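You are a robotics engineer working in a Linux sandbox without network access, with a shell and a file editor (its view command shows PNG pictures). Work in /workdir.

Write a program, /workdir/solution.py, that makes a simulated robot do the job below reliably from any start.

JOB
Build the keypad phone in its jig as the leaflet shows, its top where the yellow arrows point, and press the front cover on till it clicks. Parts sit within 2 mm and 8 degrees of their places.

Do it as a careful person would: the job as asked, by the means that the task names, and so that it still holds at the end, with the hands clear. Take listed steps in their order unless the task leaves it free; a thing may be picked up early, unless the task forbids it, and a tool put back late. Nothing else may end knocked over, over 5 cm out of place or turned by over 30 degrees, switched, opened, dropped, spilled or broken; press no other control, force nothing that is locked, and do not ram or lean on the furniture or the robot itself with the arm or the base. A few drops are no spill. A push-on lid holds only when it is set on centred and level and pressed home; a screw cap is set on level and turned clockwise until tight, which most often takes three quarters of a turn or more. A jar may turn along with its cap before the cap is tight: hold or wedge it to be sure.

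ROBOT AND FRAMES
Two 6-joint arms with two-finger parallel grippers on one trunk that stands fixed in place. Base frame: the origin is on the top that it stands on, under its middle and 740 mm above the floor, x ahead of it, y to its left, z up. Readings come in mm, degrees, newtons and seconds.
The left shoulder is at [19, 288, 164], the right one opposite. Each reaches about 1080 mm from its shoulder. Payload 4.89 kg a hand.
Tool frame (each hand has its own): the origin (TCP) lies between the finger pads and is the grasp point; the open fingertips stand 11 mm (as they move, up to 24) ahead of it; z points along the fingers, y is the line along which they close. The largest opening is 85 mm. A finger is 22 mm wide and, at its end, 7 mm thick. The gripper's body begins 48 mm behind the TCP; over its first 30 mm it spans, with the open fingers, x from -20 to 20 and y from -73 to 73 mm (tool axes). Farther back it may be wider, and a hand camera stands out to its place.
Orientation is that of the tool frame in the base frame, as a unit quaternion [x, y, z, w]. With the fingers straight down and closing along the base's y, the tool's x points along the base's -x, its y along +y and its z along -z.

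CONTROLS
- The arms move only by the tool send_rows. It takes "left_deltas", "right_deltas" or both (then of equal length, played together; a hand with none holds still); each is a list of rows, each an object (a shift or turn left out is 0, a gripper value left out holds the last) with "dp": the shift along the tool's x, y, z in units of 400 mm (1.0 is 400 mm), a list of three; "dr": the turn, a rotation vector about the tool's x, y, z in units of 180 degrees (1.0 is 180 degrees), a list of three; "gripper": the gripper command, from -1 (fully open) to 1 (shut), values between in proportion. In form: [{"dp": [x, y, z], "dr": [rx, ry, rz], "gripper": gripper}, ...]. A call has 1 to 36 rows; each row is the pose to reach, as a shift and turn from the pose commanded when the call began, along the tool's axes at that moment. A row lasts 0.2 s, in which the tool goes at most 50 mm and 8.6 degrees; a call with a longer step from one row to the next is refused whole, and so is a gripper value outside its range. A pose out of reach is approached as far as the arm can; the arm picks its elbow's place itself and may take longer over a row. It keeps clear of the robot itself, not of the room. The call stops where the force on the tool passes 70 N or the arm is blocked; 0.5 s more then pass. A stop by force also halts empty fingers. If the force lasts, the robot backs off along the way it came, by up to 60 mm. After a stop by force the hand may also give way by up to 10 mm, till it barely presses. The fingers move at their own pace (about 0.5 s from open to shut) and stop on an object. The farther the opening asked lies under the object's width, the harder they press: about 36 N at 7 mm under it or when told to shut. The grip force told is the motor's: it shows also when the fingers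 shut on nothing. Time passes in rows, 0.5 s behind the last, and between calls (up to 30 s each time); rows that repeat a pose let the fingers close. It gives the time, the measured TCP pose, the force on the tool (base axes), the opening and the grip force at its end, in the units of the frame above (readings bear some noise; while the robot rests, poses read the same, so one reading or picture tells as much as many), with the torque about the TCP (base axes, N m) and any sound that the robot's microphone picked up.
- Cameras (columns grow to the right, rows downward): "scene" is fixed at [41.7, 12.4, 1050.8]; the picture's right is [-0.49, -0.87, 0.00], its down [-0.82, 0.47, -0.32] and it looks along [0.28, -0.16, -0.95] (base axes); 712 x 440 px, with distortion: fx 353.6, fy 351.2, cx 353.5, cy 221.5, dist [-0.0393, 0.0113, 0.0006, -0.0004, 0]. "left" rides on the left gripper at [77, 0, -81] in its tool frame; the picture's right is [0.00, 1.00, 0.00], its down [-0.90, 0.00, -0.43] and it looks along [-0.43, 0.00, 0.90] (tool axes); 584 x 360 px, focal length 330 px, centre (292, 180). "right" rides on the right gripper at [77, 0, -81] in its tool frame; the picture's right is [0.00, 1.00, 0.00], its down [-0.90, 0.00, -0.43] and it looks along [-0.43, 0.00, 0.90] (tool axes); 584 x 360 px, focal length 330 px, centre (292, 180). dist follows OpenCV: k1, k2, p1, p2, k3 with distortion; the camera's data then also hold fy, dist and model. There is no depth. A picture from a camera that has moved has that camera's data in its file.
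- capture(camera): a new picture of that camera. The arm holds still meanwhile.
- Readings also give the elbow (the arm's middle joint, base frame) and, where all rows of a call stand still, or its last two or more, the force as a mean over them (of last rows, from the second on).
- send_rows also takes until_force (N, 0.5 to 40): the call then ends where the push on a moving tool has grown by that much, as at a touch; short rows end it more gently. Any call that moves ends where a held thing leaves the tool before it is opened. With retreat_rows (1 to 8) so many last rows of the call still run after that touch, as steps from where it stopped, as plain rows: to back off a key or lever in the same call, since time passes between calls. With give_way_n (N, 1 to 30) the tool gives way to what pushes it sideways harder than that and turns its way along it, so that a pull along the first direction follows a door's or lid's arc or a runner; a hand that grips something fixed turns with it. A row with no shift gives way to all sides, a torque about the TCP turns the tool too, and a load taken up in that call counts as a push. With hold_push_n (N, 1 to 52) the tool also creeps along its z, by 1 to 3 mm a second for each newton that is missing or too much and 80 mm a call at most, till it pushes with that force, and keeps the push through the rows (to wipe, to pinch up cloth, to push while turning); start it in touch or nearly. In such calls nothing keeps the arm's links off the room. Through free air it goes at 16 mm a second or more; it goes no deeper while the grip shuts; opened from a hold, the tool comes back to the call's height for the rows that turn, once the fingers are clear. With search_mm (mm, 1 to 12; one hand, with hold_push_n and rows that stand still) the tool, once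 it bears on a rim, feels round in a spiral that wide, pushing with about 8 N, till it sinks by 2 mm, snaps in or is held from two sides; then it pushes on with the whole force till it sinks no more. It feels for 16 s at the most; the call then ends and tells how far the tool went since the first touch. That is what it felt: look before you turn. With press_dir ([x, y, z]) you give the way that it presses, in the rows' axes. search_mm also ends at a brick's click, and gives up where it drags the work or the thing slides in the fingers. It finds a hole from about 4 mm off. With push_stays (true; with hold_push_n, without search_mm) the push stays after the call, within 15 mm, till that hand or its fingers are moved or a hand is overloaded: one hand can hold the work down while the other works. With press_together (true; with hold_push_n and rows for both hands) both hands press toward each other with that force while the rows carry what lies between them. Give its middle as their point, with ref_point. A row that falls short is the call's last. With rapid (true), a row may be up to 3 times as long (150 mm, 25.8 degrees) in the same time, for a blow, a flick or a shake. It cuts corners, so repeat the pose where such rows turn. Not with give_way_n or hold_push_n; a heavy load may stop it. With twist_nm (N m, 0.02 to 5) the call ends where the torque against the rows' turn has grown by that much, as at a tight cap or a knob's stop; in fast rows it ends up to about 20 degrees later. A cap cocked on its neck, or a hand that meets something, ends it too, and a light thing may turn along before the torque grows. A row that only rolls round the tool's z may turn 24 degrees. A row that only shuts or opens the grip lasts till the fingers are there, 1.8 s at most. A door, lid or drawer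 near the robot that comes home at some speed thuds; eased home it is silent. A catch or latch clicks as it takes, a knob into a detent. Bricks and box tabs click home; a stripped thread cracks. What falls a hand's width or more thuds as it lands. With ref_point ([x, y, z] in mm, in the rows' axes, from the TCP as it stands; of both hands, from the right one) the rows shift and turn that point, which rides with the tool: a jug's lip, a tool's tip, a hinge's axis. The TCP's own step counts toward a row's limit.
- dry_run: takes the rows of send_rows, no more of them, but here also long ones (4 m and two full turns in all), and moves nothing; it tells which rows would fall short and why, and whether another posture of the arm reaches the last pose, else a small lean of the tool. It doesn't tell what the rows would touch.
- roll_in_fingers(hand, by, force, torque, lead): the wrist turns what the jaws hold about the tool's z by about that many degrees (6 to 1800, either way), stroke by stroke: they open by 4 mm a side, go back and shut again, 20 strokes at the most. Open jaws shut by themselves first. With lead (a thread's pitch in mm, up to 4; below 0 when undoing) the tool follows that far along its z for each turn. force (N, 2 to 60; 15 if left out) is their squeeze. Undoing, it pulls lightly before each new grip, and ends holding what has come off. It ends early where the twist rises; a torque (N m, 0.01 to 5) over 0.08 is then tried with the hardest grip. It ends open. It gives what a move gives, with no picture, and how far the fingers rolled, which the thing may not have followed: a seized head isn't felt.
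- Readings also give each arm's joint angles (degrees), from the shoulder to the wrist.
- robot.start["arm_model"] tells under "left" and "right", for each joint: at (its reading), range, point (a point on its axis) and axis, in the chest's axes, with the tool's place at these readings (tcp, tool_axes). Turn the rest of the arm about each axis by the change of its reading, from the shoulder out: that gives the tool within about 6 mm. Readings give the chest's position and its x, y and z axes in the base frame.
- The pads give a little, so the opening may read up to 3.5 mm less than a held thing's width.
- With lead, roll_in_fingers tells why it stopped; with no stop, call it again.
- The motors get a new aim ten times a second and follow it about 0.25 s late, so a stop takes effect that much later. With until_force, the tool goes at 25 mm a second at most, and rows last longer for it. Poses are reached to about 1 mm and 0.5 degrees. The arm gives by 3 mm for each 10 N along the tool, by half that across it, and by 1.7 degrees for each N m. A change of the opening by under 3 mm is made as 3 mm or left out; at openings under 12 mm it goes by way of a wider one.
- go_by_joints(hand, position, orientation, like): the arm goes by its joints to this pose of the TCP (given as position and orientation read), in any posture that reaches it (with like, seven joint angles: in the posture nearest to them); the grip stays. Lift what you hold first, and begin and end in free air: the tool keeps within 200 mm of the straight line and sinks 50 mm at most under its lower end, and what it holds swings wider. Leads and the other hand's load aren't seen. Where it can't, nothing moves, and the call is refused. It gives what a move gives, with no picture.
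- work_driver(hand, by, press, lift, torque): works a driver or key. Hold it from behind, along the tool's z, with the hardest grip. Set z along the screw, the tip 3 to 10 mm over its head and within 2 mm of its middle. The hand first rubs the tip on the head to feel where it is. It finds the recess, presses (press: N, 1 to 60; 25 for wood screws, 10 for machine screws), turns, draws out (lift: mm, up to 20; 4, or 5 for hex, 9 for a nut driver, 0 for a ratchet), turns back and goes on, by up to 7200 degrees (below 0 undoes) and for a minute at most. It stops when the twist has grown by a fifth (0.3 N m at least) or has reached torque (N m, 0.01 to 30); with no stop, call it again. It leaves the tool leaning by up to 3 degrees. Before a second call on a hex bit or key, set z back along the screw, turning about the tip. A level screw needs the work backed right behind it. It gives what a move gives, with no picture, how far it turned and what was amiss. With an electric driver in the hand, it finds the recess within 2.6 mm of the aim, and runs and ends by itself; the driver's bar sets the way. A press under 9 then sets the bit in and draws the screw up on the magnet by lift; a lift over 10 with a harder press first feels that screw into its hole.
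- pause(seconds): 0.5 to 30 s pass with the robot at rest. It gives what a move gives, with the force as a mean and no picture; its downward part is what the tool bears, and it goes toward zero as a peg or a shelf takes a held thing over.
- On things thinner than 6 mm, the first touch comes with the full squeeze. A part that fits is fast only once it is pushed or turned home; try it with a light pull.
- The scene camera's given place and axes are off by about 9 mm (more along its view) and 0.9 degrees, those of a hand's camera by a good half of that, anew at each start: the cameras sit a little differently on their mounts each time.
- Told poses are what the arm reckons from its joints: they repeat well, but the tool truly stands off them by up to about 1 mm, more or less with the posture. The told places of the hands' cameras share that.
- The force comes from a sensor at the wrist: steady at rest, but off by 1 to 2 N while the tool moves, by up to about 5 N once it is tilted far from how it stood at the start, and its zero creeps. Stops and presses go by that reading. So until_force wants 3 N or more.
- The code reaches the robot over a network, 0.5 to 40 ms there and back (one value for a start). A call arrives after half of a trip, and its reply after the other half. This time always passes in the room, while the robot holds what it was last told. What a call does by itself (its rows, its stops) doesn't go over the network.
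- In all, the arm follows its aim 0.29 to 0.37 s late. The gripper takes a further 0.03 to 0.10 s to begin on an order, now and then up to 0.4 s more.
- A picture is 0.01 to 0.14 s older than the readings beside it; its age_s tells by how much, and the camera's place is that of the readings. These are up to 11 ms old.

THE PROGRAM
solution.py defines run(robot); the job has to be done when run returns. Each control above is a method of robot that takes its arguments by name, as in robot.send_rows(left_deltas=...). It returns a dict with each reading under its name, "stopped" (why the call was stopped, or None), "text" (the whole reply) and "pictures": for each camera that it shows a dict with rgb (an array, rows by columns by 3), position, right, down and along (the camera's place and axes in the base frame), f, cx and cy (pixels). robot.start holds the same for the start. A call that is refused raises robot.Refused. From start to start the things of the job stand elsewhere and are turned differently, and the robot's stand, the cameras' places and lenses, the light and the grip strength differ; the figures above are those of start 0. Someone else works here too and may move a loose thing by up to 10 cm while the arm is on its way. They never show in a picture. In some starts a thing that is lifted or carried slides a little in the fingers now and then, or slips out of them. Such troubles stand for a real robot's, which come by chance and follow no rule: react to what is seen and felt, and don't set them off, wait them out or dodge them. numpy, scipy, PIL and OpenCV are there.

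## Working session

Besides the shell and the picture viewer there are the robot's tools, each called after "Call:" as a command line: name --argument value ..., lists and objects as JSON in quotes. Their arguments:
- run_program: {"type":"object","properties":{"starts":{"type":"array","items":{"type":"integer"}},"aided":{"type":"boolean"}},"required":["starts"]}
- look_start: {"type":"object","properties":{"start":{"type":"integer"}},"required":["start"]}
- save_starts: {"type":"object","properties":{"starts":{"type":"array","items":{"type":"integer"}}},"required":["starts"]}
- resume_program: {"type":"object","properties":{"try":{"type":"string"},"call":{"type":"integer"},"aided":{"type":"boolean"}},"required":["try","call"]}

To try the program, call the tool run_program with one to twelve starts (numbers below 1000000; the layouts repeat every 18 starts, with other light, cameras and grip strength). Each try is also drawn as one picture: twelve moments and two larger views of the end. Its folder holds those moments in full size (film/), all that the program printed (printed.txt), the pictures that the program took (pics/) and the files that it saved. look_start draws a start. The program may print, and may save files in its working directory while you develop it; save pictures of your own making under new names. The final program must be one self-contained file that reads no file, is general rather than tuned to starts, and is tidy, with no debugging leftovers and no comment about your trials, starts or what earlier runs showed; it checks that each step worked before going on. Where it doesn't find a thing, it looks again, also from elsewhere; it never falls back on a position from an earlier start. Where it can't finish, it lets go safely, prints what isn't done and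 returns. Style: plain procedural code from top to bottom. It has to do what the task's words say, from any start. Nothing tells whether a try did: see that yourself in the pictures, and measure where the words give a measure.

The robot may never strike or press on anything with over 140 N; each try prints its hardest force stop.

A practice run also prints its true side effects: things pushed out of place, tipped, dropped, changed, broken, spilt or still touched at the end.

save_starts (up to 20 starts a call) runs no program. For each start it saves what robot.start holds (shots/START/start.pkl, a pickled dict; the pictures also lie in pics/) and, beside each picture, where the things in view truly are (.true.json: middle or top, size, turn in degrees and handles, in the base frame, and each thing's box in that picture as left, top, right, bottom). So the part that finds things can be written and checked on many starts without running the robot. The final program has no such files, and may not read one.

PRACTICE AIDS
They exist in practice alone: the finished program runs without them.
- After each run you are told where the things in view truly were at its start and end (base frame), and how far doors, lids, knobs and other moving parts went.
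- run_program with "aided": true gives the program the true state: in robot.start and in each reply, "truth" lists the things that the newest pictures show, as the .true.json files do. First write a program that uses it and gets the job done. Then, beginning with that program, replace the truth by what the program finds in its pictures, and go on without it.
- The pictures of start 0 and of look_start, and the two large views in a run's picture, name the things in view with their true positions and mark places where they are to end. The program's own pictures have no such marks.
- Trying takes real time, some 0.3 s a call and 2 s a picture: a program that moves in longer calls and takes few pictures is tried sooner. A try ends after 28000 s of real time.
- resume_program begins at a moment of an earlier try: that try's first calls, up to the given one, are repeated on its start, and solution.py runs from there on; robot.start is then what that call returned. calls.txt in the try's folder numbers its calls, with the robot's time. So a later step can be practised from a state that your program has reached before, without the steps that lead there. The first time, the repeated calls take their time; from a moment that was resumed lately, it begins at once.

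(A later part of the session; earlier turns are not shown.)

```bash
cd /workdir; cat src/a_head.py src/b_models.py src/c_see.py
```

```text
"""Builds the keypad phone in its jig and presses the front cover on.

Lengths are in mm, angles in degrees, poses are 4 x 4 matrices. A part's own frame has
its origin in the middle of its foot, x toward the phone's top, y to the left and z up.
"""
from itertools import combinations, product

import cv2
import numpy as np
from scipy.optimize import least_squares
from scipy.spatial.transform import Rotation


# ---------------------------------------------------------------- poses

def frame(x=0.0, y=0.0, z=0.0, yaw=0.0):
    return nudge(np.eye(4), [x, y, z, 0, 0, yaw])


def nudge(pose, step):
    """The pose after a shift and a turn (rotation vector) along its own axes."""
    change = np.eye(4)
    change[:3, :3] = Rotation.from_rotvec(step[3:], degrees=True).as_matrix()
    change[:3, 3] = step[:3]
    return pose @ change


def step_between(a, b):
    """The step that nudges pose a into pose b."""
    change = np.linalg.inv(a) @ b
    return np.r_[change[:3, 3], Rotation.from_matrix(change[:3, :3]).as_rotvec(degrees=True)]


def shifted(pose, x=0.0, y=0.0, z=0.0):
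    """The pose moved along the base's axes."""
    return frame(x, y, z) @ pose


def transform(pose, points):
    return np.asarray(points, float) @ pose[:3, :3].T + pose[:3, 3]


def yaw_of(pose):
    return np.degrees(np.arctan2(pose[1, 0], pose[0, 0]))


def tilt_of(pose):
    return np.degrees(np.arccos(min(abs(pose[2, 2]), 1.0)))


def wrap(angle, period=360.0):
    return (angle + period / 2) % period - period / 2


# ---------------------------------------------------------------- what the things look like

def rect(x, y, length, width, z, colour, corner=0.5):
    """A patch of one colour on a thing; the colour None makes it a window."""
    outline = np.array([[1, 1], [-1, 1], [-1, -1], [1, -1]]) * [length / 2, width / 2] + [x, y]
    return outline, z, colour, corner


def disc(x, y, diameter, z, colour):
    angles = np.radians(np.arange(0, 360, 22.5))
    return np.c_[np.cos(angles), np.sin(angles)] * diameter * 0.51 + [x, y], z, colour, 0.0


def arrow(y, z, colour):
    half = np.array([[19.6, 9.3], [19.6, 3.2], [-45.3, 3.2]])
    return np.vstack([[[48.3, 0]], half, half[::-1] * [1, -1]]) + [0, y], z, colour, 1.2


def log_colour(rgb):
    return np.log(np.asarray(rgb, np.float32) + 15)


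def make_model(patches, outlined=True, glossy=False, solids=(), sure=0.45):
    """Paints the patches over each other and samples their edges and their colours.

    An edge's normal points away from its inner colour. Its contrast is zero where it
    borders on whatever lies behind the thing. On a glossy thing only hues count.
    Solids are boxes, given by two corners, that may hide edges. A sighting counts
    from the quality sure on.
    """
    low, high = patches[0][0].min(0), patches[0][0].max(0)
    origin, scale = low - 3, 10
    colours = list(dict.fromkeys([None] + [patch[2] for patch in patches]))
    painting = np.zeros(((high - low + 6) * scale).astype(int)[::-1], np.uint8)
    heights = np.zeros(painting.shape, np.float32)
    for outline, z, colour, _ in patches:
        corners = [np.round((outline - origin) * scale).astype(np.int32)]
        cv2.fillPoly(painting, corners, colours.index(colour))
        cv2.fillPoly(heights, corners, z)

    edges = []
    for outline, z, colour, corner in patches if outlined else patches[1:]:
        for a, b in zip(outline, np.roll(outline, -1, 0)):
            along = (b - a) / np.linalg.norm(b - a)
            length = np.linalg.norm(b - a) - 2 * corner
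            count = max(1, round(1.3 * np.sqrt(length)))
            for t in corner + (np.arange(count) + 0.5) / count * length:
                point, normal = a + t * along, np.array([along[1], -along[0]])
                cells = np.round((point + np.outer([-0.4, 0.4], normal) - origin) * scale).astype(int)
                inner, outer = painting[cells[:, 1], cells[:, 0]].tolist()
                if colours[inner] != colour:
                    continue
                if not inner:
                    inner, outer, normal = outer, inner, -normal
                contrast = log_colour(colours[outer or inner]) - log_colour(colours[inner])
                contrast -= glossy * contrast.mean()
                if colour and not outer:
                    point = point - BEVEL * normal
                if not outer or np.linalg.norm(contrast) > 0.2:
                    edges.append([*point, z, *normal, 0, *contrast, inner * 16 + outer if outer else 0])
    edges = np.array(edges)
    kinds, counts = np.unique(edges[:, 9], return_inverse=True, return_counts=True)[1:]

    spots = []
    for index, colour in enumerate(colours):
        depth = cv2.distanceTransform(((painting == index) & (heights > 0)).astype(np.uint8), cv2.DIST_L2, 5)
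        if depth.any():
            rows, columns = np.nonzero(depth >= min(0.7 * depth.max(), (1.2 if colour else 4) * scale))
            chosen = np.linspace(0, len(rows) - 1, 24 if index < 2 else 9).astype(int)
            rows, columns = rows[chosen], columns[chosen]
            places = np.c_[np.c_[columns, rows] / scale + origin, heights[rows, columns]]
            spots.append({"colour": log_colour(colour or colours[1]), "window": not colour, "places": places})

    face = cv2.erode((painting > 0).astype(np.uint8), np.ones((19, 19), np.uint8))
    pitch = 4 if face.shape[1] < 300 else 8
    rows, columns = np.array(np.nonzero(face[::pitch, ::pitch])) * pitch
    return {"points": edges[:, :3], "normals": edges[:, 3:6], "contrast": edges[:, 6:9].astype(np.float32),
            "kinds": kinds, "weights": 1 / (counts[kinds] * len(counts)), "spots": spots,
            "face": np.c_[np.c_[columns, rows] / scale + origin, heights[rows, columns]],
            "outline": patches[0][0], "size": high - low, "level": float(np.median(edges[:, 2])),
            "glossy": glossy, "solids": list(solids), "sure": sure}


BLACK, WHITE, GOLD, TEAL = (32, 33, 35), (224, 228, 234), (228, 192, 105), (56, 142, 152)
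GREEN, ORANGE, PALE, GREY = (55, 133, 76), (205, 104, 34), (190, 192, 197), (120, 122, 126)
YELLOW, BRASS = (215, 170, 25), (165, 138, 75)
BLOCK_TOP, BEVEL = 22.0, 0.2

JIG = make_model([rect(0, 0, 180, 113, 8.0, (80, 80, 83)), arrow(44, 8.2, YELLOW), arrow(-44, 8.2, YELLOW)]
                 + [disc(x, y, 7.3, 8.4, PALE) for x in (-82, 82) for y in (-49, 49)],
                 outlined=False, solids=[np.array([[-68, -31, 0], [68, 31, BLOCK_TOP + 2]])])
MODELS = {
    "rear shell": make_model([
        rect(0, 0, 126, 54, 3.5, TEAL, 9), rect(-14, 0, 30, 20.5, 1.6, PALE), disc(28, 10, 11.2, 1.6, BLACK),
        rect(30, -13, 5.6, 5.6, 1.6, BLACK), rect(53, 8, 5.6, 7.4, 1.6, PALE), rect(51, -9, 8.2, 4.6, 1.6, GREEN),
        rect(-54, 10, 5.6, 6.8, 1.6, PALE), rect(-52, -12, 4.4, 9.3, 1.6, ORANGE)]),
    "battery": make_model([
        rect(0, 0, 50, 34, 5, PALE, 2), rect(22.85, 0, 4.3, 34, 5, BLACK),
        rect(22.8, -6.7, 2.7, 2.2, 5, GOLD), rect(22.8, -10.7, 2.7, 2.2, 5, GOLD)]),
    "loudspeaker": make_model([disc(0, 0, 18, 5, BLACK), disc(0, 0, 10.3, 5, GREY), disc(0, 0, 4.75, 5, BLACK)]),
    "camera": make_model([rect(0, 0, 10, 10, 5, BLACK, 1), disc(0, 0, 7.8, 5, (181, 156, 99)), disc(0, 0, 5.25, 5, (49, 54, 74))]),
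    "torch": make_model([
        rect(0, 0, 9, 12, 5, WHITE, 1), rect(-2.3, 2, 2.5, 1.8, 5, GOLD), rect(-2.3, -2, 2.5, 1.8, 5, GOLD),
        rect(3.8, 0, 1.4, 5.6, 5, (219, 198, 83))]),
    "headphone socket": make_model([rect(0, 0, 14, 8, 5, GREEN, 1), rect(-4.2, 2, 2.7, 2, 5, GOLD), rect(-4.2, -2, 2.7, 2, 5, GOLD)]),
    "charging socket": make_model([
        rect(0, 0, 9, 11, 5, (135, 137, 140), 1), rect(2.8, 2.05, 2.7, 2, 5, BRASS), rect(2.8, -2.05, 2.7, 2, 5, BRASS)], glossy=True),
    "motor": make_model([rect(0, 0, 7, 15, 5, ORANGE, 1), rect(0, 0, 3.8, 6, 5, GREY)]),
    "main board": make_model([rect(0, 0, 120, 49, 1.2, (50, 100, 75), 7)] + [
        disc(x, y, 5, 1.2, (248, 225, 140)) for x in (-10.5, -26.5, -34.5, -42.5, -50.5) for y in (-11.7, 0, 11.7)]),
    "display": make_model([
        rect(0, 0, 46, 38, 3.6, WHITE), rect(3, 0, 37.6, 35.5, 3.6, (35, 42, 65), 1.5),
        rect(-19.6, 0, 4.4, 19.7, 3.6, (200, 120, 60))], outlined=False),
    "earpiece": make_model([rect(0, 0, 7, 14, 3.6, PALE, 2), rect(0, 0, 3.4, 9.7, 3.6, BLACK, 1)], sure=0.59),
    "call key strip": make_model([
        rect(0, 0, 9, 34.4, 6.3, (70, 72, 76)), rect(0, 11.7, 9, 11, 6.3, (50, 160, 75)), rect(0, -11.7, 9, 11, 6.3, (205, 50, 45))]),
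    "keypad": make_model(
        [rect(0, 0, 30.6, 34.4, 6.3, (45, 45, 48), 1), rect(-10.9, 11.7, 2.5, 2.5, 6.3, PALE)]
        + [rect(x, y, 4.6, 3.4, 6.3, PALE, 1) for x in (-12, -4, 4, 12) for y in (-11.7, 0, 11.7) if (x, y) != (-12, 11.7)]),
    "front cover": make_model([
        rect(0, 0, 126, 54, 10.3, TEAL, 9), rect(54, 0, 1.6, 11.7, 10.3, (32, 68, 73)), rect(26.1, 0, 35.6, 33.6, 10.3, None, 1),
        rect(-10.6, 0, 12, 36.8, 10.3, None, 1), rect(-38.5, 0, 34, 37, 10.3, None, 1)]),
}


def part(rests_on, seat, height, grip_yaw, depth, grip_at=(0, 0), feel_at=(0, 0), alike=360, proud=0.0):
    """Where a part goes and how it is held: the jaws close along its y (grip_yaw 0) or its x (90), depth
    below its top; grip_at and feel_at keep the fingers off the shell's pins. It looks the same turned by
    alike, and stands proud by so much till it is pressed home."""
    return {"rests_on": rests_on, "seat": frame(*seat), "height": height, "grip_yaw": grip_yaw,
            "depth": depth, "grip_at": grip_at, "feel_at": feel_at, "alike": alike, "proud": proud}


# In the leaflet's order.
PARTS = {
    "rear shell": part("jig", (0, 0, BLOCK_TOP), 4.8, 0, 5.5),
    "battery": part("rear shell", (-14, 0, 1.6), 5, 90, 3.7),
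    "loudspeaker": part("rear shell", (28, 10, 1.6), 5, 0, 3.7, alike=1),
    "camera": part("rear shell", (30, -13, 1.6), 5, 90, 3.7, alike=90),
    "torch": part("rear shell", (53, 8, 1.6), 5, 90, 3.7, (0, -3), (0, -5.5)),
    "headphone socket": part("rear shell", (51, -9, 1.6), 5, 90, 3.7, (0, -2), (0, 6.5)),
    "charging socket": part("rear shell", (-54, 10, 1.6), 5, 90, 3.7),
    "motor": part("rear shell", (-52, -12, 1.6), 5, 90, 3.7, alike=180),
    "main board": part("rear shell", (0, 0, 7.3), 2.6, 0, 4.6),
    "display": part("main board", (23, 0, 1.2), 3.4, 0, 3.2),
    "earpiece": part("main board", (54, 0, 1.2), 3.3, 0, 3.1, (4.5, 0), alike=180),
    "call key strip": part("main board", (-10.5, 0, 1.2), 6.3, 0, 3.5, (-2, 0)),
    "keypad": part("main board", (-38.5, 0, 1.2), 6.3, 0, 3.5, (-5, 0)),
    "front cover": part("rear shell", (0, 0, 3.5), 10.3, 0, 6.0, proud=1.5),
}
ORDER = list(PARTS)
SHELL_INSIDE = [rect(0, 0, 121, 49, 3.4, None)] + [
    disc(x, side * y, 5, 9.5, None) for x, y in ((-30.5, 22), (53, 19)) for side in (-1, 1)]  # Its ribs' level, and its pins.


def is_large(name):
    return MODELS[name]["size"].max() > 100


def is_round(name):
    return PARTS[name]["alike"] == 1


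def extents(name):
    return np.r_[MODELS[name]["size"], PARTS[name]["height"]]


def add_posture(name, up):
    """Adds the toppled part, with this axis of its own upright, as a box whose longer side lies along y."""
    posture, height = f"{name} on its {('front', 'side', 'back')[up]}", extents(name)[up]
    MODELS[posture] = {"size": np.sort(np.delete(extents(name), up))}
    PARTS[posture] = {**PARTS[name], "height": height, "grip_yaw": 0 if up == 2 else 90, "depth": min(height - 1, 7),
                      "grip_at": (0, 0), "feel_at": (0, 0), "alike": 1 if up == 2 and is_round(name) else 180}
    return posture


POSTURES = {name: [add_posture(name, up) for up in range(3)] for name in ORDER if not is_large(name)}


# ---------------------------------------------------------------- seeing

# A hand's pose is its tool frame turned upright: z back along the fingers, x away from the camera.
UPRIGHT_TOOL = np.diag([-1.0, 1.0, -1.0, 1.0])
TOLD_MOUNT = UPRIGHT_TOOL @ nudge(frame(76.9, 0.1, -81.4, 90), [0, 0, 0, -25.45, 0, 0])
FLAT, LEVEL, FREE = [9, 9, 0, 0, 0, 9], [9, 9, 9, 0, 0, 9], [9, 9, 9, 3, 3, 9]
mounts = {}


def tip_length(opening):
    """How far the fingertips stand ahead of the TCP; they swing on an arc."""
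    return np.sqrt(57.0 ** 2 - (opening / 2 - 5.5) ** 2) - 32.6


def make_view(hand, picture, position, opening):
    """A picture with the hand's pose and a mask of the pixels that the fingers leave free.
    The fingers are grey, which gives the white balance."""
    pose = frame(*position)
    axes = np.array([picture["right"], picture["down"], picture["along"]]).T
    pose[:3, :3] = Rotation.from_matrix(axes @ TOLD_MOUNT[:3, :3].T).as_matrix()
    view = {"hand": hand, "pose": pose, "f": picture["f"], "centre": np.array([picture["cx"], picture["cy"]]) - 0.5}
    fingers = np.zeros(picture["rgb"].shape[:2], np.uint8)
    tip, gap = tip_length(opening), opening / 2
    section = [(gap, -tip), (gap + 7, -tip), (gap + 15, 20 - tip), (gap + 15, 50 - tip), (gap, 50 - tip)]
    for side in (-1, 1):
        pixels = project(view, transform(pose, [(x, side * y, z) for x in (-11, 11) for y, z in section]))
        cv2.fillConvexPoly(fingers, cv2.convexHull(np.round(pixels).astype(np.int32)), 1)
    view["free"] = cv2.erode(1 - fingers, np.ones((5, 5), np.uint8), borderValue=0)
    logs = log_colour(cv2.blur(picture["rgb"], (5, 5)))
    hues = logs - logs.mean(2, keepdims=True)
    cast = np.median(hues[cv2.erode(fingers, np.ones((25, 25), np.uint8), borderValue=0) > 0], axis=0)
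    cast = np.median(hues[np.linalg.norm(hues - cast, axis=2) < 0.1], axis=0)
    view["rgb"] = (picture["rgb"].astype(np.float32) + 15) * np.exp(-cast) - 14
    return view


def camera_of(view):
    return view["pose"] @ mounts.get(view["hand"], TOLD_MOUNT)


def project(view, points):
    camera = camera_of(view)
    local = (points - camera[:3, 3]) @ camera[:3, :3]
    return local[..., :2] / np.maximum(local[..., 2:], 1.0) * view["f"] + view["centre"]


def sample(image, pixels, mode=cv2.INTER_LINEAR):
    return cv2.remap(image, np.asarray(pixels, np.float32), None, mode)


def footprint(view, z):
    """Where the picture's corners lie on the level z."""
    camera = camera_of(view)
    corners = np.array([[1, 1], [1, -1], [-1, -1], [-1, 1]]) * view["centre"] / view["f"]
    rays = np.c_[corners, np.ones(4)] @ camera[:3, :3].T
    return (camera[:3, 3] + rays * (z - camera[2, 3]) / np.minimum(rays[:, 2:], -0.4))[:, :2]


def likeness(logs, spot, gain=-0.1, leeway=0.6):
    """How well log colours match a model's spot: strict about hue, lenient about saturation and brightness."""
    difference = logs - spot["colour"]
    brightness = difference @ np.full(3, 1 / 3, np.float32)
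    tint = spot["colour"] - spot["colour"].mean()
    saturation = np.linalg.norm(tint) + 1e-6
    paler = (difference @ (tint / saturation)) ** 2
    hue = np.einsum("...k,...k", difference, difference) - 3 * brightness ** 2 - paler
    match = np.exp(-0.5 * (hue / (0.1 + 0.06 * saturation) ** 2 + paler / (0.1 + 0.4 * saturation) ** 2
                           + ((brightness - gain) / leeway) ** 2))
    return 1 - match if spot["window"] else match


def search(view, model, foot, centre=None, radius=0.0, yaws=None, count=1):
    """The best level poses of a model in a view, found on a plan of the view at the model's height."""
    z, extent = foot + model["level"], np.linalg.norm(model["size"]) / 2
    cell = float(np.clip(extent / 35, 0.6, 1.5))
    corners = footprint(view, z)
    low, high = corners.min(0), corners.max(0)
    if centre is not None:
        low, high = np.maximum(low, centre[:2] - radius), np.minimum(high, centre[:2] + radius)
    if (high - low).min() < 2 * cell:
        return []
    if yaws is None:
        yaws = np.linspace(0, 360, max(24, round(2.2 * extent / cell)), endpoint=False)
    pad = int(extent / cell) + 2
    nx, ny = ((high - low) / cell).astype(int)
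    xs, ys = (low[i] + cell * np.arange(-pad, n + pad) for i, n in enumerate((nx, ny)))
    pixels = project(view, np.dstack([*np.meshgrid(xs, ys), np.full((len(ys), len(xs)), z)]))
    blur = 0.35 * cell * view["f"] / (camera_of(view)[2, 3] - z)
    logs = log_colour(sample(cv2.GaussianBlur(view["rgb"], (0, 0), blur), pixels))
    box = np.ones((3, 3), np.uint8)
    hidden = cv2.erode(sample(view["free"], pixels, cv2.INTER_NEAREST), box) == 0
    gx, gy = (cv2.Sobel(logs, cv2.CV_32F, d, 1 - d, scale=0.25) for d in (1, 0))
    xx, xy, yy = (np.einsum("ijk,ijk->ij", a, b) for a, b in ((gx, gx), (gx, gy), (gy, gy)))

    answers = {}
    for kind in range(model["kinds"].max() + 1):
        contrast = model["contrast"][model["kinds"] == kind][0]
        size = np.linalg.norm(contrast)
        power = np.maximum(xx + yy, max(0.3 * size, 0.12) ** 2)
        if size:
            ax, ay = (g @ (contrast / size) / np.sqrt(power) for g in (gx, gy))
        for way in range(16):
            c, s = float(np.cos(way * np.pi / 8)), float(np.sin(way * np.pi / 8))
            answer = np.maximum(c * ax + s * ay, 0) if size else (c * c * xx + 2 * c * s * xy + s * s * yy) / power
            answers[kind, way] = cv2.dilate(np.where(hidden, np.float32(0.3), answer * answer), box)
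    colours = [np.where(hidden, 0.3, likeness(logs, spot)).astype(np.float32) for spot in model["spots"]]

    best, best_yaw = np.zeros((ny, nx), np.float32), np.zeros((ny, nx), np.float32)
    for yaw in yaws:
        turn = frame(yaw=yaw)
        ways = np.round((np.degrees(np.arctan2(*model["normals"][:, 1::-1].T)) + yaw) / 22.5).astype(int) % 16
        terms = [(answers[kind, way], 0.5 * weight) for kind, way, weight in zip(model["kinds"], ways, model["weights"])]
        for image, spot in zip(colours, model["spots"]):
            terms += [(image, 0.5 / len(colours) / len(spot["places"]))] * len(spot["places"])
        places = np.vstack([model["points"]] + [spot["places"] for spot in model["spots"]])
        score = np.zeros((ny, nx), np.float32)
        for (image, weight), (i, j) in zip(terms, np.round(transform(turn, places)[:, :2] / cell).astype(int) + pad):
            cv2.scaleAdd(image[j:j + ny, i:i + nx], weight, score, dst=score)
        best_yaw[score > best] = yaw
        best = np.maximum(best, score)

    poses = []
    for _ in range(count):
        j, i = np.unravel_index(best.argmax(), best.shape)
        if best[j, i] > 0.4:
            poses.append(frame(low[0] + i * cell, low[1] + j * cell, foot, best_yaw[j, i]))
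        cv2.circle(best, (int(i), int(j)), int(model["size"].min() / cell), 0, -1)
    return poses


def in_sight(view, model, pose, points):
    """Which of the model's points are in the picture and hidden by neither the fingers nor its solids."""
    seen = sample(view["free"], project(view, transform(pose, points))[None], cv2.INTER_NEAREST)[0] > 0
    eye = transform(np.linalg.inv(pose), camera_of(view)[:3, 3])
    for corners in model["solids"]:
        crossings = (corners[:, None] - points) / (eye - points + 1e-9)
        seen &= np.maximum(crossings.min(0).max(1), 0) >= crossings.max(0).min(1)
    return seen


def find_edges(view, model, pose, reach):
    """Looks for each of the model's edges within reach (pixels) across its expected place."""
    points, normals = transform(pose, model["points"]), model["normals"] @ pose[:3, :3].T
    size = np.linalg.norm(model["contrast"], axis=1)
    to_eye = camera_of(view)[:3, 3] - points
    wall = (normals * to_eye).sum(1) / to_eye[:, 2]
    seen = in_sight(view, model, pose, model["points"]) & ((wall < 0.06) | (size > 0))
    pixels = project(view, points)
    along = project(view, points + 0.2 * np.cross(pose[:3, 2], normals)) - pixels
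    along /= np.linalg.norm(along, axis=1, keepdims=True) + 1e-9
    across = along[:, ::-1] * [-1, 1]
    offsets = np.arange(-reach - 1.5, reach + 1.6, 0.5)
    lines = pixels[:, None] + across[:, None] * offsets[:, None]
    profile = sum(sample(view["rgb"], lines + k * along[:, None], cv2.INTER_CUBIC) for k in (-0.7, 0, 0.7)).clip(0) / 3
    if model["glossy"]:
        profile[size > 0] *= 128 / (profile[size > 0].mean(2, keepdims=True) + 1)
    rise = profile[:, 4:] - profile[:, :-4]
    jump = log_colour(profile[:, 4:]) - log_colour(profile[:, :-4])
    strength = np.linalg.norm(jump, axis=2)
    expected = model["contrast"] / np.maximum(size, 1e-6)[:, None]
    agreement = np.where(size[:, None] > 0, (jump * expected[:, None]).sum(2) / (strength + 1e-6), 1.0)
    slope = np.linalg.norm(rise, axis=2) * (agreement > 0.5)
    offsets = offsets[2:-2]
    left, middle, right = slope[:, :-2], slope[:, 1:-1], slope[:, 2:]
    peaks = (middle >= left) & (middle > right) & (strength[:, 1:-1] > np.maximum(0.15 * size, 0.07)[:, None])
    merit = peaks * np.sqrt(middle) * np.exp(-(offsets[1:-1] / (reach + 0.5)) ** 2)
    rows, best = np.arange(len(points)), merit.argmax(1)
    left, middle, right = left[rows, best], middle[rows, best], right[rows, best]
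    offset = offsets[best + 1] + 0.25 * (left - right) / np.minimum(left - 2 * middle + right, -1e-6)
    found = seen & (merit[rows, best] > 0)
    return {"seen": seen, "found": found, "offset": offset, "points": model["points"][found],
            "pixels": (pixels + across * offset[:, None])[found], "across": across[found]}


def edge_misfit(views, edges, pose):
    return np.concatenate([((project(view, transform(pose, e["points"])) - e["pixels"]) * e["across"]).sum(1)
                           for view, e in zip(views, edges)])


def refine(views, model, pose, freedom=FLAT, reaches=(4, 2.5, 1.5)):
    """Fits the pose to the edges in the views; freedom is the leeway along and about its axes."""
    freedom = np.array(freedom, float)
    for reach in reaches:
        edges = [find_edges(view, model, pose, reach) for view in views]
        solution = least_squares(lambda x: np.r_[edge_misfit(views, edges, nudge(pose, x * freedom)), x],
                                 np.zeros(6), loss="cauchy", f_scale=reach / 3, max_nfev=12, xtol=1e-3, ftol=1e-3)
        pose = nudge(pose, solution.x * freedom)
    return pose


def quality(view, model, pose):
    """From 0 to 1: how well the view bears out the model's edges and colours at this pose."""
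    edges = find_edges(view, model, pose, 1.5)
    weights = model["weights"] * edges["seen"]
    hits = edges["found"] * np.exp(-(edges["offset"] / 1.3) ** 4)
    seen = []
    for spot in model["spots"]:
        places = spot["places"][in_sight(view, model, pose, spot["places"])]
        if len(places):
            seen.append((spot, log_colour(sample(view["rgb"], project(view, transform(pose, places))[None]))))
    gains = [np.median(logs - spot["colour"]) for spot, logs in seen if not spot["window"]]
    if not gains or len(seen) < min(2, len(model["spots"])):
        return 0.0
    gain = np.clip(np.mean(gains), -0.5, 0.3)
    matches = [likeness(logs, spot, gain, 0.4).mean() for spot, logs in seen]
    return float(weights @ hits / max(weights.sum(), 0.4) * np.sqrt(np.mean(matches) * min(matches) ** 0.5))


def sightings(view, model, foot, centre=None, radius=0.0, yaws=None, count=2):
    """The places in a view that look like the model, as (quality, pose), the best first."""
    hits, size = [], model["size"].max()
    freedom, reaches = (FREE, (7, 5, 3, 1.5)) if size > 100 else (LEVEL if size > 30 else FLAT, (4, 2.5, 1.5))
    for pose in search(view, model, foot, centre, radius, yaws, count):
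        turns = (0, 180) if yaws is None else (0,)
        poses = [refine([view], model, pose @ frame(yaw=turn), freedom, reaches) for turn in turns]
        hits.append(max(((quality(view, model, pose), pose) for pose in poses), key=lambda hit: hit[0]))
    return sorted(hits, key=lambda hit: -hit[0])


def colour_match(logs, name):
    """How well each pixel matches any of the part's colours, lit or in shade."""
    return np.max([likeness(logs, spot, -0.2, 0.7) for spot in MODELS[name]["spots"]], axis=0).astype(np.float32)


def block_edges(name):
    """Points on the edges of the part taken as a plain block about its middle, and the normals of the two faces at each."""
    if is_round(name):
        radials = [frame(yaw=angle)[:3, 0] for angle in range(0, 360, 15)]
        rows = [(radial + cap, radial, cap) for radial in radials for cap in np.array([[0, 0, 1], [0, 0, -1]])]
    else:
        rows = [(a * first + b * second + t * np.cross(first, second), a * first, b * second)
                for first, second in combinations(np.eye(3), 2)
                for a, b, t in product((-1, 1), (-1, 1), (-0.7, -0.25, 0.25, 0.7))]
    points, firsts, seconds = np.array(rows).transpose(1, 0, 2)
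    return points * (extents(name) / 2 - BEVEL), firsts, seconds


def rate_blocks(view, name, centres, axes, reach):
    """For many poses of the part as a block: how well the view shows its edges, within reach, and its colours."""
    def look(image, places):
        return sample(image, project(view, centres[:, None] + places @ axes.transpose(0, 2, 1)))

    points, firsts, seconds = block_edges(name)
    to_eye = np.einsum("nji,nj->ni", axes, camera_of(view)[:3, 3] - centres)
    first, second = to_eye @ firsts.T, to_eye @ seconds.T
    across = (firsts * second[..., None] - seconds * first[..., None]) * reach / (np.hypot(first, second)[..., None] + 1e-6)
    jump = ((look(view["logs"], points + across) - look(view["logs"], points - across)) ** 2).sum(2)
    edges = np.where(look(view["free"], points), jump / (jump + 0.15 ** 2), 0.3)
    body = look(view["match"], np.vstack([points[::4] * 0.8, points[1::4] * 0.4])).mean(1)
    return np.average(edges, axis=1, weights=np.maximum(first, second) > 0) * body ** 0.25


def fit_block(views, name, middle):
    """The part as a block that lies any way up near this middle, as (quality, pose about the block's middle).
    Many level poses are tried, and the best of them are varied ever more finely."""
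    random, spread = np.random.default_rng(0), 2 + 0.1 * extents(name).max()
    for view in views:
        view["logs"] = log_colour(cv2.GaussianBlur(view["rgb"], (0, 0), 0.7))
        view["match"] = colour_match(view["logs"], name)

    def rate(centres, turns, reach):
        axes = turns.as_matrix()
        tilt = np.degrees(np.arccos(np.abs(axes[:, 2]).max(1).clip(0, 1)))
        doubt = 0.08 * tilt / (tilt + 10) + (np.linalg.norm(centres - middle, axis=1) / (5 * spread)) ** 4
        return np.mean([rate_blocks(view, name, centres, axes, reach) for view in views], axis=0) / (1 + doubt)

    centres = random.normal(middle, spread, (9600, 3))
    yaws = Rotation.from_rotvec(np.outer(random.uniform(0, 2 * np.pi, 9600), [0, 0, 1]))
    turns = yaws * Rotation.create_group("O")[np.arange(9600) % 24]
    marks = rate(centres, turns, 1.3)
    for count, step, reach in np.repeat([[200, 2, 1.2], [80, 1.2, 0.9], [30, 0.7, 0.6], [12, 0.4, 0.45]], 4, axis=0):
        parents = np.repeat(np.argsort(-marks)[:int(count)], 16)
        changes = random.normal(0, step, (len(parents), 6)) * (np.arange(len(parents)) % 16 / 15)[:, None]
        centres = centres[parents] + changes[:, :3]
        turns = turns[parents] * Rotation.from_rotvec(changes[:, 3:] * 2 / extents(name)[:2].mean())
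        marks = rate(centres, turns, reach).reshape(-1, 16)
        marks = (marks * (marks == marks.max(1, keepdims=True))).ravel()
    best = int(marks.argmax())
    return marks[best], nudge(frame(*centres[best]), [0, 0, 0, *turns[best].as_rotvec(degrees=True)])


def change_between(before, after, name):
    """For each pixel of a view: how surely it has taken on the part's colours since a view from the same pose."""
    corners = np.c_[footprint(after, 10), np.full(4, 10)]
    mapping = cv2.getPerspectiveTransform(*[project(view, corners).astype(np.float32) for view in (before, after)])
    old, new = (log_colour(cv2.GaussianBlur(view["rgb"], (0, 0), 1)) for view in (before, after))
    old = cv2.warpPerspective(old, mapping, new.shape[1::-1], borderMode=cv2.BORDER_REPLICATE)
    old += np.median(new - old, axis=(0, 1))
    box = np.ones((3, 3), np.uint8)
    change = np.linalg.norm(new - new.clip(cv2.erode(old, box), cv2.dilate(old, box)), axis=2)
    return (change / 0.1 - 0.4).clip(0, 1) * (0.2 + 0.8 * colour_match(new, name)) * after["free"]
```

```bash
cd /workdir; cat src/d_move.py src/e_setup.py src/f_find.py
```

```text
# ---------------------------------------------------------------- moving

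SIDE = {"left": 1, "right": -1}
readings, sounds = {}, []


class Trouble(Exception):
    """A step of the job could not be done."""


def hand_pose(hand):
    pose = frame(*readings[hand + "_position"])
    pose[:3, :3] = Rotation.from_quat(readings[hand + "_orientation"]).as_matrix()
    return pose @ UPRIGHT_TOOL


def holds(hand, width=4.0):
    return readings[hand + "_opening"] > width - 2.5 and readings[hand + "_grasp_force"] > 5


def arm_base(hand):
    return np.array(readings["arm_model"][hand]["point"][0][:2]) + np.array(readings["chest position"][:2])


def wrist_angle(hand, pose):
    """The arm's heading at this pose, and the hand's yaw measured from it."""
    out = pose[:2, 3] - arm_base(hand)
    heading = np.degrees(np.arctan2(out[1], out[0]) + SIDE[hand] * np.arcsin(133 / max(np.linalg.norm(out), 150)))
    return heading, wrap(yaw_of(pose) - heading)


def line(hand, start, goal, pace=45.0):
    """Poses one row apart from start to goal, turning the way round that the wrist allows."""
    turn = sum(wrist_angle(hand, goal)) - sum(wrist_angle(hand, start))
    rest = step_between(frame(yaw=turn) @ start, goal) * [0, 0, 0, 1, 1, 1]
    shift = goal[:3, 3] - start[:3, 3]
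    count = int(max(np.linalg.norm(shift) / pace, (abs(turn) + np.linalg.norm(rest)) / 8)) + 1
    poses = []
    for t in np.arange(1, count + 1) / count:
        poses.append(nudge(frame(yaw=turn * t) @ start, rest * t))
        poses[-1][:3, 3] = start[:3, 3] + shift * t
    return poses


def rows_for(hand, poses, opening=None):
    start = hand_pose(hand)
    steps = np.array([step_between(start, pose) for pose in poses]) * [-1, 1, -1, -1, 1, -1]
    for before, step in zip(steps, steps[1:]):
        if np.linalg.norm(step[3:] - before[3:]) > 180:
            step[3:] *= 1 - 360 / np.linalg.norm(step[3:])
    grip = {} if opening is None else {"gripper": float(np.clip(1 - opening / 42.5, -1, 1))}
    return [{"dp": (step[:3] / 400).tolist(), "dr": (step[3:] / 180).tolist(), **grip} for step in steps]


def send(robot, hand, poses, opening, **options):
    reply = robot.send_rows(**{hand + "_deltas": rows_for(hand, poses, opening)}, **options)
    sounds.append(str(reply.get("heard")))
    readings.update(reply)


def move(robot, hand, *goals, pace=45.0, opening=None, hold=0, **options):
    """Moves through the goals in straight lines. Returns False if the move was stopped."""
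    poses = [hand_pose(hand)]
    for goal in goals:
        poses += line(hand, poses[-1], goal, pace)
    poses, empty = poses[1:] + [poses[-1]] * hold, not holds(hand)
    while poses:
        turns = np.cumsum(np.abs(wrap(np.diff([yaw_of(pose) for pose in [hand_pose(hand)] + poses]))))
        count = min(int((turns < 170).sum()), 36)
        send(robot, hand, poses[:count], opening, **options)
        # Empty fingers that draw away from what they have touched are stopped as if they had lost it.
        if empty and "left the tool" in str(readings["stopped"]):
            done = np.argmin([np.linalg.norm(step_between(hand_pose(hand), pose)) for pose in poses[:count]])
            poses = line(hand, hand_pose(hand), poses[done], pace) + poses[done + 1:]
            empty = False
            continue
        poses = poses[count:]
        if readings["stopped"] or (poses and np.linalg.norm(poses[0][:3, 3] - hand_pose(hand)[:3, 3]) > 49):
            return False
    return True


def reachable(robot, hand, *goals):
    """Whether the arm can go through the goals without meeting its limits or the robot itself."""
    poses = [hand_pose(hand)]
    for goal in goals:
        poses += line(hand, poses[-1], goal)[::-6][::-1]
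    return not any("short" in key for key in robot.dry_run(**{hand + "_deltas": rows_for(hand, poses[1:])}))


def raised(hand, swing=0.0):
    """The arm's pose high over its base, swung toward the other arm by so many degrees."""
    return frame(*arm_base(hand), 680, -SIDE[hand] * swing) @ frame(305, -SIDE[hand] * 133)


def at_height(pose, z):
    return shifted(pose, z=z - pose[2, 3])


def take_view(robot, hand):
    picture = robot.capture(camera=hand)["pictures"][hand]
    return make_view(hand, picture, readings[hand + "_position"], readings[hand + "_opening"])


# ---------------------------------------------------------------- getting ready

jig_poses = {}
working = {"hand": None, "kit_yaw": 0.0, "missed": []}


def use_hand(robot, hand):
    """Brings this hand over the work and swings the other arm out of its way, high over the table."""
    other = "left" if hand == "right" else "right"
    if working["hand"] == hand:
        return
    arc = np.arange(0, 76, 15)
    if working["hand"] is None:
        done = all(move(robot, arm, at_height(hand_pose(arm), 430), raised(arm)) for arm in SIDE)
    else:
        done = (move(robot, other, at_height(hand_pose(other), 130), over_middle(other), raised(other))
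                and move(robot, hand, *[raised(hand, swing) for swing in arc[::-1]]))
    if not (done and move(robot, other, *[raised(other, swing) for swing in arc])
            and move(robot, hand, over_middle(hand), opening=85)):
        raise Trouble("the arms could not change places")
    working["hand"] = hand


def over_middle(hand):
    return frame(300, SIDE[hand] * 60, 330)


def near_leaflet(pose, opening):
    """Whether the hand or wrist at this pose reaches into the space behind the jig, where the leaflet leans."""
    tip, body = (opening / 2 + 7, -tip_length(opening)), (50 + 0.27 * opening, 48)
    outline = (11, *tip), (-11, *tip), (20, *body), (-20, *body), (-100, 25, 70), (60, 60, 330), (-60, 60, 330)
    corners = transform(pose, [(x, side * y, z) for side in (-1, 1) for x, y, z in outline])
    return any(x - 0.45 * z > 110 and abs(y) < 380 for jig in jig_poses.values() for x, y, z in corners - jig[:3, 3])


def go_over(robot, hand, goal, opening, margin=8):
    """Brings the hand over the goal, if the goal is in reach with this margin to spare. Where space is tight, it
    turns nearer the table's middle. It doesn't work far out on its own side, where its elbow would swing back."""
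    if abs(wrist_angle(hand, goal)[1]) > 172 or SIDE[hand] * (goal - jig_poses.get(hand, goal))[1, 3] > 200:
        return False
    start, above = (at_height(pose, max(pose[2, 3], 68)) for pose in (hand_pose(hand), goal))
    around = [shifted(goal, x, y, z) for z in (0, 20) for x in (-margin, margin) for y in (-margin, margin)]
    inward = -100 * np.sign(goal[1, 3])
    for way in ([start, above], [start, shifted(start, 40, inward), shifted(above, 40, inward), above]):
        if reachable(robot, hand, *way, goal, *around):
            return move(robot, hand, *way, opening=opening, hold=2)
    return False


def look_from(robot, hand, pose):
    """A view from this pose, or None if the arm can't get there."""
    return take_view(robot, hand) if not near_leaflet(pose, 85) and go_over(robot, hand, pose, 85) else None


def find_jig(robot, hand):
    """The jig's rough pose, as this hand's camera sees it from high up."""
    for x, y in ((200, -60), (320, -60), (330, 40), (250, -220)):
        view = look_from(robot, hand, frame(x, y, 240))
        for score, pose in sightings(view, JIG, 0) if view else []:
            if score > 0.45:
                return frame(*pose[:3, 3], yaw_of(pose))
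    raise Trouble("the jig was not found")


def calibrate(robot, hand):
    """Finds how the camera sits on the hand, and the jig's pose, from views of the jig and a touch on its block."""
    jig, views, edges = find_jig(robot, hand), [], []
    yaws = yaw_of(jig) + np.arange(-4.5, 5, 1.5)
    for turn in (0, 90, 180):
        for ahead, aside, z in ((20, -25, 140), (35, 20, 75), (-35, -15, 75)):
            view = look_from(robot, hand, at_height(jig @ frame(yaw=-SIDE[hand] * turn) @ frame(ahead, aside), z))
            hits = sightings(view, JIG, jig[2, 3], jig[:3, 3], 45, yaws, 1) if view else []
            if hits:
                views.append(view)
                edges.append(find_edges(view, JIG, hits[0][1], 1.5))
    if len(views) < 5:
        raise Trouble("the jig could not be seen from enough sides")

    def apply(x):
        mounts[hand] = shifted(nudge(TOLD_MOUNT, [0, 0, 0, *x[2:5]]), x[0], x[1])
        return nudge(jig, x[5:] * [1, 1, 1, 0.1, 0.1, 1])

    x = np.zeros(11)
    for reach in (2.5, 1.5, 1.5):
        x = least_squares(lambda x: np.r_[edge_misfit(views, edges, apply(x)), 0.03 * x], x, loss="soft_l1", f_scale=0.3).x
        edges = [find_edges(view, JIG, apply(x), reach) for view in views]
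    jig = apply(x)
    if np.median([quality(view, JIG, jig) for view in views]) < 0.4:
        raise Trouble("the views of the jig do not agree")

    opening = 30
    expected = frame(*jig[:2, 3], jig[2, 3] + BLOCK_TOP + tip_length(opening), yaw_of(jig))
    move(robot, hand, at_height(expected, 80), shifted(expected, z=30), opening=opening, hold=1)
    if move(robot, hand, shifted(expected, z=-30), pace=1.0, until_force=4):
        raise Trouble("the jig's block was not felt")
    error = hand_pose(hand)[2, 3] - expected[2, 3]
    mounts[hand] = shifted(mounts[hand], z=error)
    jig_poses[hand] = frame(*jig[:2, 3], jig[2, 3] + error, yaw_of(jig))
    move(robot, hand, at_height(expected, 80))


def survey(robot, hand, side):
    """Overlapping views of the table on one side (1: left, -1: right) of the jig."""
    jig = jig_poses[hand]
    spots = ((25, 130), (-105, 130), (-95, 230), (30, 230), (30, 330), (-70, 320))
    views = [look_from(robot, hand, frame(jig[0, 3] + x, jig[1, 3] + side * y, 105, side * 90)) for x, y in spots]
    return [view for view in views if view]


def overview(robot, hand):
    """Views of the jig and of this hand's way to it; None where the arm can't get."""
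    jig, side = jig_poses[hand], -SIDE[hand]
    return [look_from(robot, hand, frame(jig[0, 3] - 40, jig[1, 3] + side * y, 150, side * 90)) for y in (-50, 30, 110, 190)]


# ---------------------------------------------------------------- finding parts

surveys, overviews = {"left": [], "right": []}, {"left": [], "right": []}
placed = {"jig": np.eye(4)}
PEDESTAL = 13.0


def seat_of(hand, name):
    return jig_poses[hand] @ placed[PARTS[name]["rests_on"]] @ PARTS[name]["seat"]


def turned_like(name, pose, yaw):
    """Of the poses that look the same as this one, the one nearest to the yaw."""
    return pose @ frame(yaw=yaw + wrap(yaw_of(pose) - yaw, PARTS[name]["alike"]) - yaw_of(pose))


def is_over_phone(hand, pose):
    return (np.abs(step_between(jig_poses[hand], pose)[:2]) < (68, 31)).all()


def uncovered_parts():
    """The small parts that are fitted and still in sight."""
    support = "main board" if "main board" in placed else "rear shell"
    return [name for name in ORDER if name in placed and PARTS[name]["rests_on"] == support and not is_large(name)]


def is_taken(hand, name, pose):
    """Whether a part can't lie at this pose: on the leaflet, under the table, in the jig's block or in a fitted part."""
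    x, y, z = transform(np.linalg.inv(jig_poses[hand]), pose[:3, 3])
    in_block = is_over_phone(hand, pose) and z < BLOCK_TOP - 1.5
    in_part = any(np.linalg.norm(placed[other][:3, 3] - (x, y, z)) < 4 for other in uncovered_parts() if other != name)
    return x > 120 or not -3 < z < 45 or in_block or in_part


def best_fit(views, name, starts):
    """The pose that suits the views best, as (quality, pose). It is level unless a tilted one is clearly better."""
    model = MODELS[name]

    def fit(start, freedom, handicap):
        pose = refine(views, model, start, freedom, (6, 4, 2.5, 1.5))
        return np.mean([quality(view, model, pose) for view in views]) - handicap, pose

    levels = [frame(*start[:3, 3], yaw_of(start)) for start in starts]
    fits = [fit(start, LEVEL, 0) for start in levels]
    if is_large(name) or max(score for score, _ in fits) < 0.6:
        tilt = 4 if is_large(name) else 12
        leans = (0, 0), (tilt, 0), (-tilt, 0), (0, tilt), (0, -tilt)
        fits += [fit(nudge(start, [0, 0, 0, *lean, 0]), FREE, 0.06) for start in starts for lean in leans]
    return max(fits, key=lambda hit: hit[0])


def best_sighting(view, name, guess):
    """The part's likeliest (quality, pose) near the guess. A large part may lean on something, so it is also
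    sought on slopes that rise from the table, either way round."""
    model, searches, best = MODELS[name], [(frame(*guess[:3, 3]), None)], (0, guess)
    if is_large(name):
        pose = refine([view], model, guess, FREE, (7, 5, 3, 1.5))
        best = quality(view, model, pose), pose
        for heading, slope, turn in product((90, 270, 0, 180, 45, 135, 225, 315), (12, 24), (0, 180)):
            ground = nudge(frame(*guess[:2, 3], 4 + slope, yaw_of(guess) + heading), [0, 0, 0, slope, 0, 0])
            searches.append((ground, turn - heading + np.arange(-30, 31, 3)))
    for ground, yaws in searches:
        if best[0] < 0.7:
            over_ground = {**view, "pose": np.linalg.inv(ground) @ view["pose"]}
            for score, pose in sightings(over_ground, model, 0, np.zeros(3), 25, yaws):
                best = max(best, (score, ground @ pose), key=lambda hit: hit[0])
    return best


def examine(robot, hand, name, guess):
    """The part's pose from two close views around the guess, or None if it isn't there."""
    model, part = MODELS[name], PARTS[name]
    views, poses, misses = [], [], 0
    stands = [(turn, back, aside) for turn in (0, 180, 90, 270) for back in (0, 50) for aside in (35, -35)]
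    while stands and len(views) < 2 and misses < 2:
        turn, back, aside = stands.pop(0)
        middle = frame(*guess[:2, 3], max(guess[2, 3] + part["height"] + 45, 68), yaw_of(guess) + part["grip_yaw"] + turn)
        stand = middle @ frame(-back, aside)
        if views and np.linalg.norm((stand @ mounts[hand] - camera_of(views[0]))[:2, 3]) < 45:
            continue
        view = look_from(robot, hand, stand)
        if view is None:
            continue
        score, pose = best_sighting(view, name, guess)
        if score > 0.25:
            views.append(view)
            poses.append(pose)
        else:
            misses += 1
            stands.sort(key=lambda other: other[0] == turn)
    if len(views) < 2:
        return None

    # The two sight lines to the part meet at its true height.
    centre = np.average(model["points"], axis=0, weights=model["weights"])
    eyes = [camera_of(view)[:3, 3] for view in views]
    rays = [transform(pose, centre) - eye for pose, eye in zip(poses, eyes)]
    depths = np.linalg.lstsq(np.c_[rays[0], -rays[1]], eyes[1] - eyes[0], rcond=None)[0]
    yaws = [yaw_of(turned_like(name, pose, yaw_of(guess))) for pose in poses]
    yaws = yaws[:1] if abs(wrap(yaws[1] - yaws[0])) < 5 else yaws
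    starts = [frame(*eyes[0] + depths[0] * rays[0], yaw) @ frame(*-centre) for yaw in yaws]
    score, pose = best_fit(views, name, starts + [pose for pose in poses if tilt_of(pose) > 6])
    if score < model["sure"] or is_taken(hand, name, pose):
        return None
    return turned_like(name, pose, yaw_of(guess))


def guesses(name, views, feet):
    """Places in the views where the part may lie at one of these heights, as (hand, pose), the best first."""
    hits = []
    for view, foot in product(views, feet):
        for score, pose in sightings(view, MODELS[name], foot):
            if pose[0, 3] < jig_poses[view["hand"]][0, 3] + 120 and score > 0.3:
                hits.append((score, view["hand"], frame(*pose[:3, 3], yaw_of(pose))))
                if score > 0.8:
                    yield hits[-1][1:]
    for hit in sorted(hits, key=lambda hit: -hit[0]):
        yield hit[1:]


def follow_up(robot, name, views, feet):
    """Examines the likeliest places in the views. Returns the part's name and pose as the working hand sees it, or None."""
    tried = []
    for hand, guess in guesses(name, views, feet):
        if len(tried) < 3 and all(np.linalg.norm(guess[:2, 3] - place) > 15 for place in tried):
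            tried.append(guess[:2, 3])
            use_hand(robot, hand)
            pose = examine(robot, hand, name, turned_like(name, guess, working["kit_yaw"]))
            if pose is not None:
                return name, pose
    return None


def look_around(robot, name, place):
    """Searches near a place, at any height."""
    hand = working["hand"]
    stands = [frame(*place[:2], 95, yaw) @ frame(0, aside) for yaw, aside in ((0, 30), (0, -30), (-SIDE[hand] * 90, 0))]
    views = [look_from(robot, hand, stand) for stand in stands]
    return follow_up(robot, name, [view for view in views if view], (3, PEDESTAL, 25))


def examine_toppled(robot, hand, name, middle):
    """The part as it lies any way up near this middle, from close views all round: (quality, posture, pose)."""
    views = []
    for back, yaw in product((0, 40), (-90, 0, 90, 180, -45, 45, 135, -135)):
        view = len(views) < 4 and look_from(robot, hand, frame(*middle[:2], max(middle[2] + 50, 68), yaw) @ frame(20 - back, 30))
        views += [view] if view else []
    if len(views) < 2:
        return 0.0, None, None
    score, pose = fit_block(views, name, middle)
    axes = pose[:3, :3].T
    up = 2 if abs(axes[2, 2]) > 0.7 else np.abs(axes[:, 2]).argmax()
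    across = max(np.delete(range(3), up), key=lambda axis: extents(name)[axis])
    z = axes[up] * np.sign(axes[up, 2])
    if is_round(name) and up != 2:
        axes[across] = np.cross([0, 0, 1], axes[2]) / np.linalg.norm(axes[2, :2])
        z = np.cross(axes[2], axes[across])
    pose[:3, :3] = np.c_[np.cross(axes[across], z), axes[across], z]
    return score, POSTURES[name][up], pose @ frame(z=-extents(name)[up] / 2)


def changed_places(robot, hand, name):
    """Up to three places, the likeliest first, where the part may have come to lie since the hand's last overview."""
    xs, ys, zs = np.arange(-220, 110, 1.5), np.arange(-130, 400, 1.5) * -SIDE[hand], np.arange(3, 38, 3.0)
    grid = np.stack(np.meshgrid(xs, ys, zs, indexing="ij"), axis=-1) + jig_poses[hand][:3, 3]
    votes, voters = np.zeros(grid.shape[:3]), np.full(grid.shape[:3], 0.5)
    for before, after in zip(overviews[hand], overview(robot, hand)):
        if before and after:
            pixels = project(after, grid).reshape(len(xs), -1, 2)
            change = cv2.GaussianBlur(change_between(before, after, name), (0, 0), 0.4 * extents(name)[:2].min())
            votes += sample(change, pixels).reshape(votes.shape)
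            voters += sample(after["free"], pixels, cv2.INTER_NEAREST).reshape(votes.shape)
    votes, places = votes / voters, []
    while len(places) < 3 and votes.max() > 0.05:
        places.append(grid.reshape(-1, 3)[votes.argmax()])
        votes[np.linalg.norm((grid - places[-1])[..., :2], axis=-1) < 8 + 0.6 * extents(name).max()] = 0
    return places


def look_where_changed(robot, name, least):
    """Searches the places that have changed, for the part upright or else toppled with at least this quality."""
    hand = working["hand"]
    places = changed_places(robot, hand, name)
    for place in places:
        pose = examine(robot, hand, name, frame(*place - (0, 0, PARTS[name]["height"] / 2), working["kit_yaw"]))
        if pose is not None:
            return name, pose
    fits = [examine_toppled(robot, hand, name, place) for place in places if name in POSTURES]
    score, posture, pose = max(fits, key=lambda fit: fit[0], default=(0.0, None, None))
    return (posture, pose) if score > least else None


def find(robot, name, last_pose=None):
    """The part's shape (its name or a posture) and pose as the working hand sees it. It is sought near its last pose,
    in the old surveys, in new ones, where things have changed and around the jig; then all over again, content
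    with a less clear sight of it."""
    hands, foot = sorted(SIDE, key=lambda hand: hand != working["hand"]), 5 if name == "front cover" else PEDESTAL
    for least in (0.55, 0.47, 0.4):
        found = last_pose is not None and look_around(robot, name, last_pose[:3, 3])
        if last_pose is None:
            found = follow_up(robot, name, surveys[hands[0]] + surveys[hands[1]], [foot])
        for hand in hands:
            if not found:
                use_hand(robot, hand)
                surveys[hand] = survey(robot, hand, -SIDE[hand])
                found = follow_up(robot, name, surveys[hand], (3, PEDESTAL))
            if not found and last_pose is not None and hand == hands[0]:
                found = look_where_changed(robot, name, least)
        for ahead in (0, -110, 70):
            found = found or look_around(robot, name, jig_poses[working["hand"]][:3, 3] + (ahead, 0, 0))
        if found:
            return found
        MODELS[name]["sure"] *= 0.87
        use_hand(robot, hands[0])
    raise Trouble(f"the {name} was not found")
```

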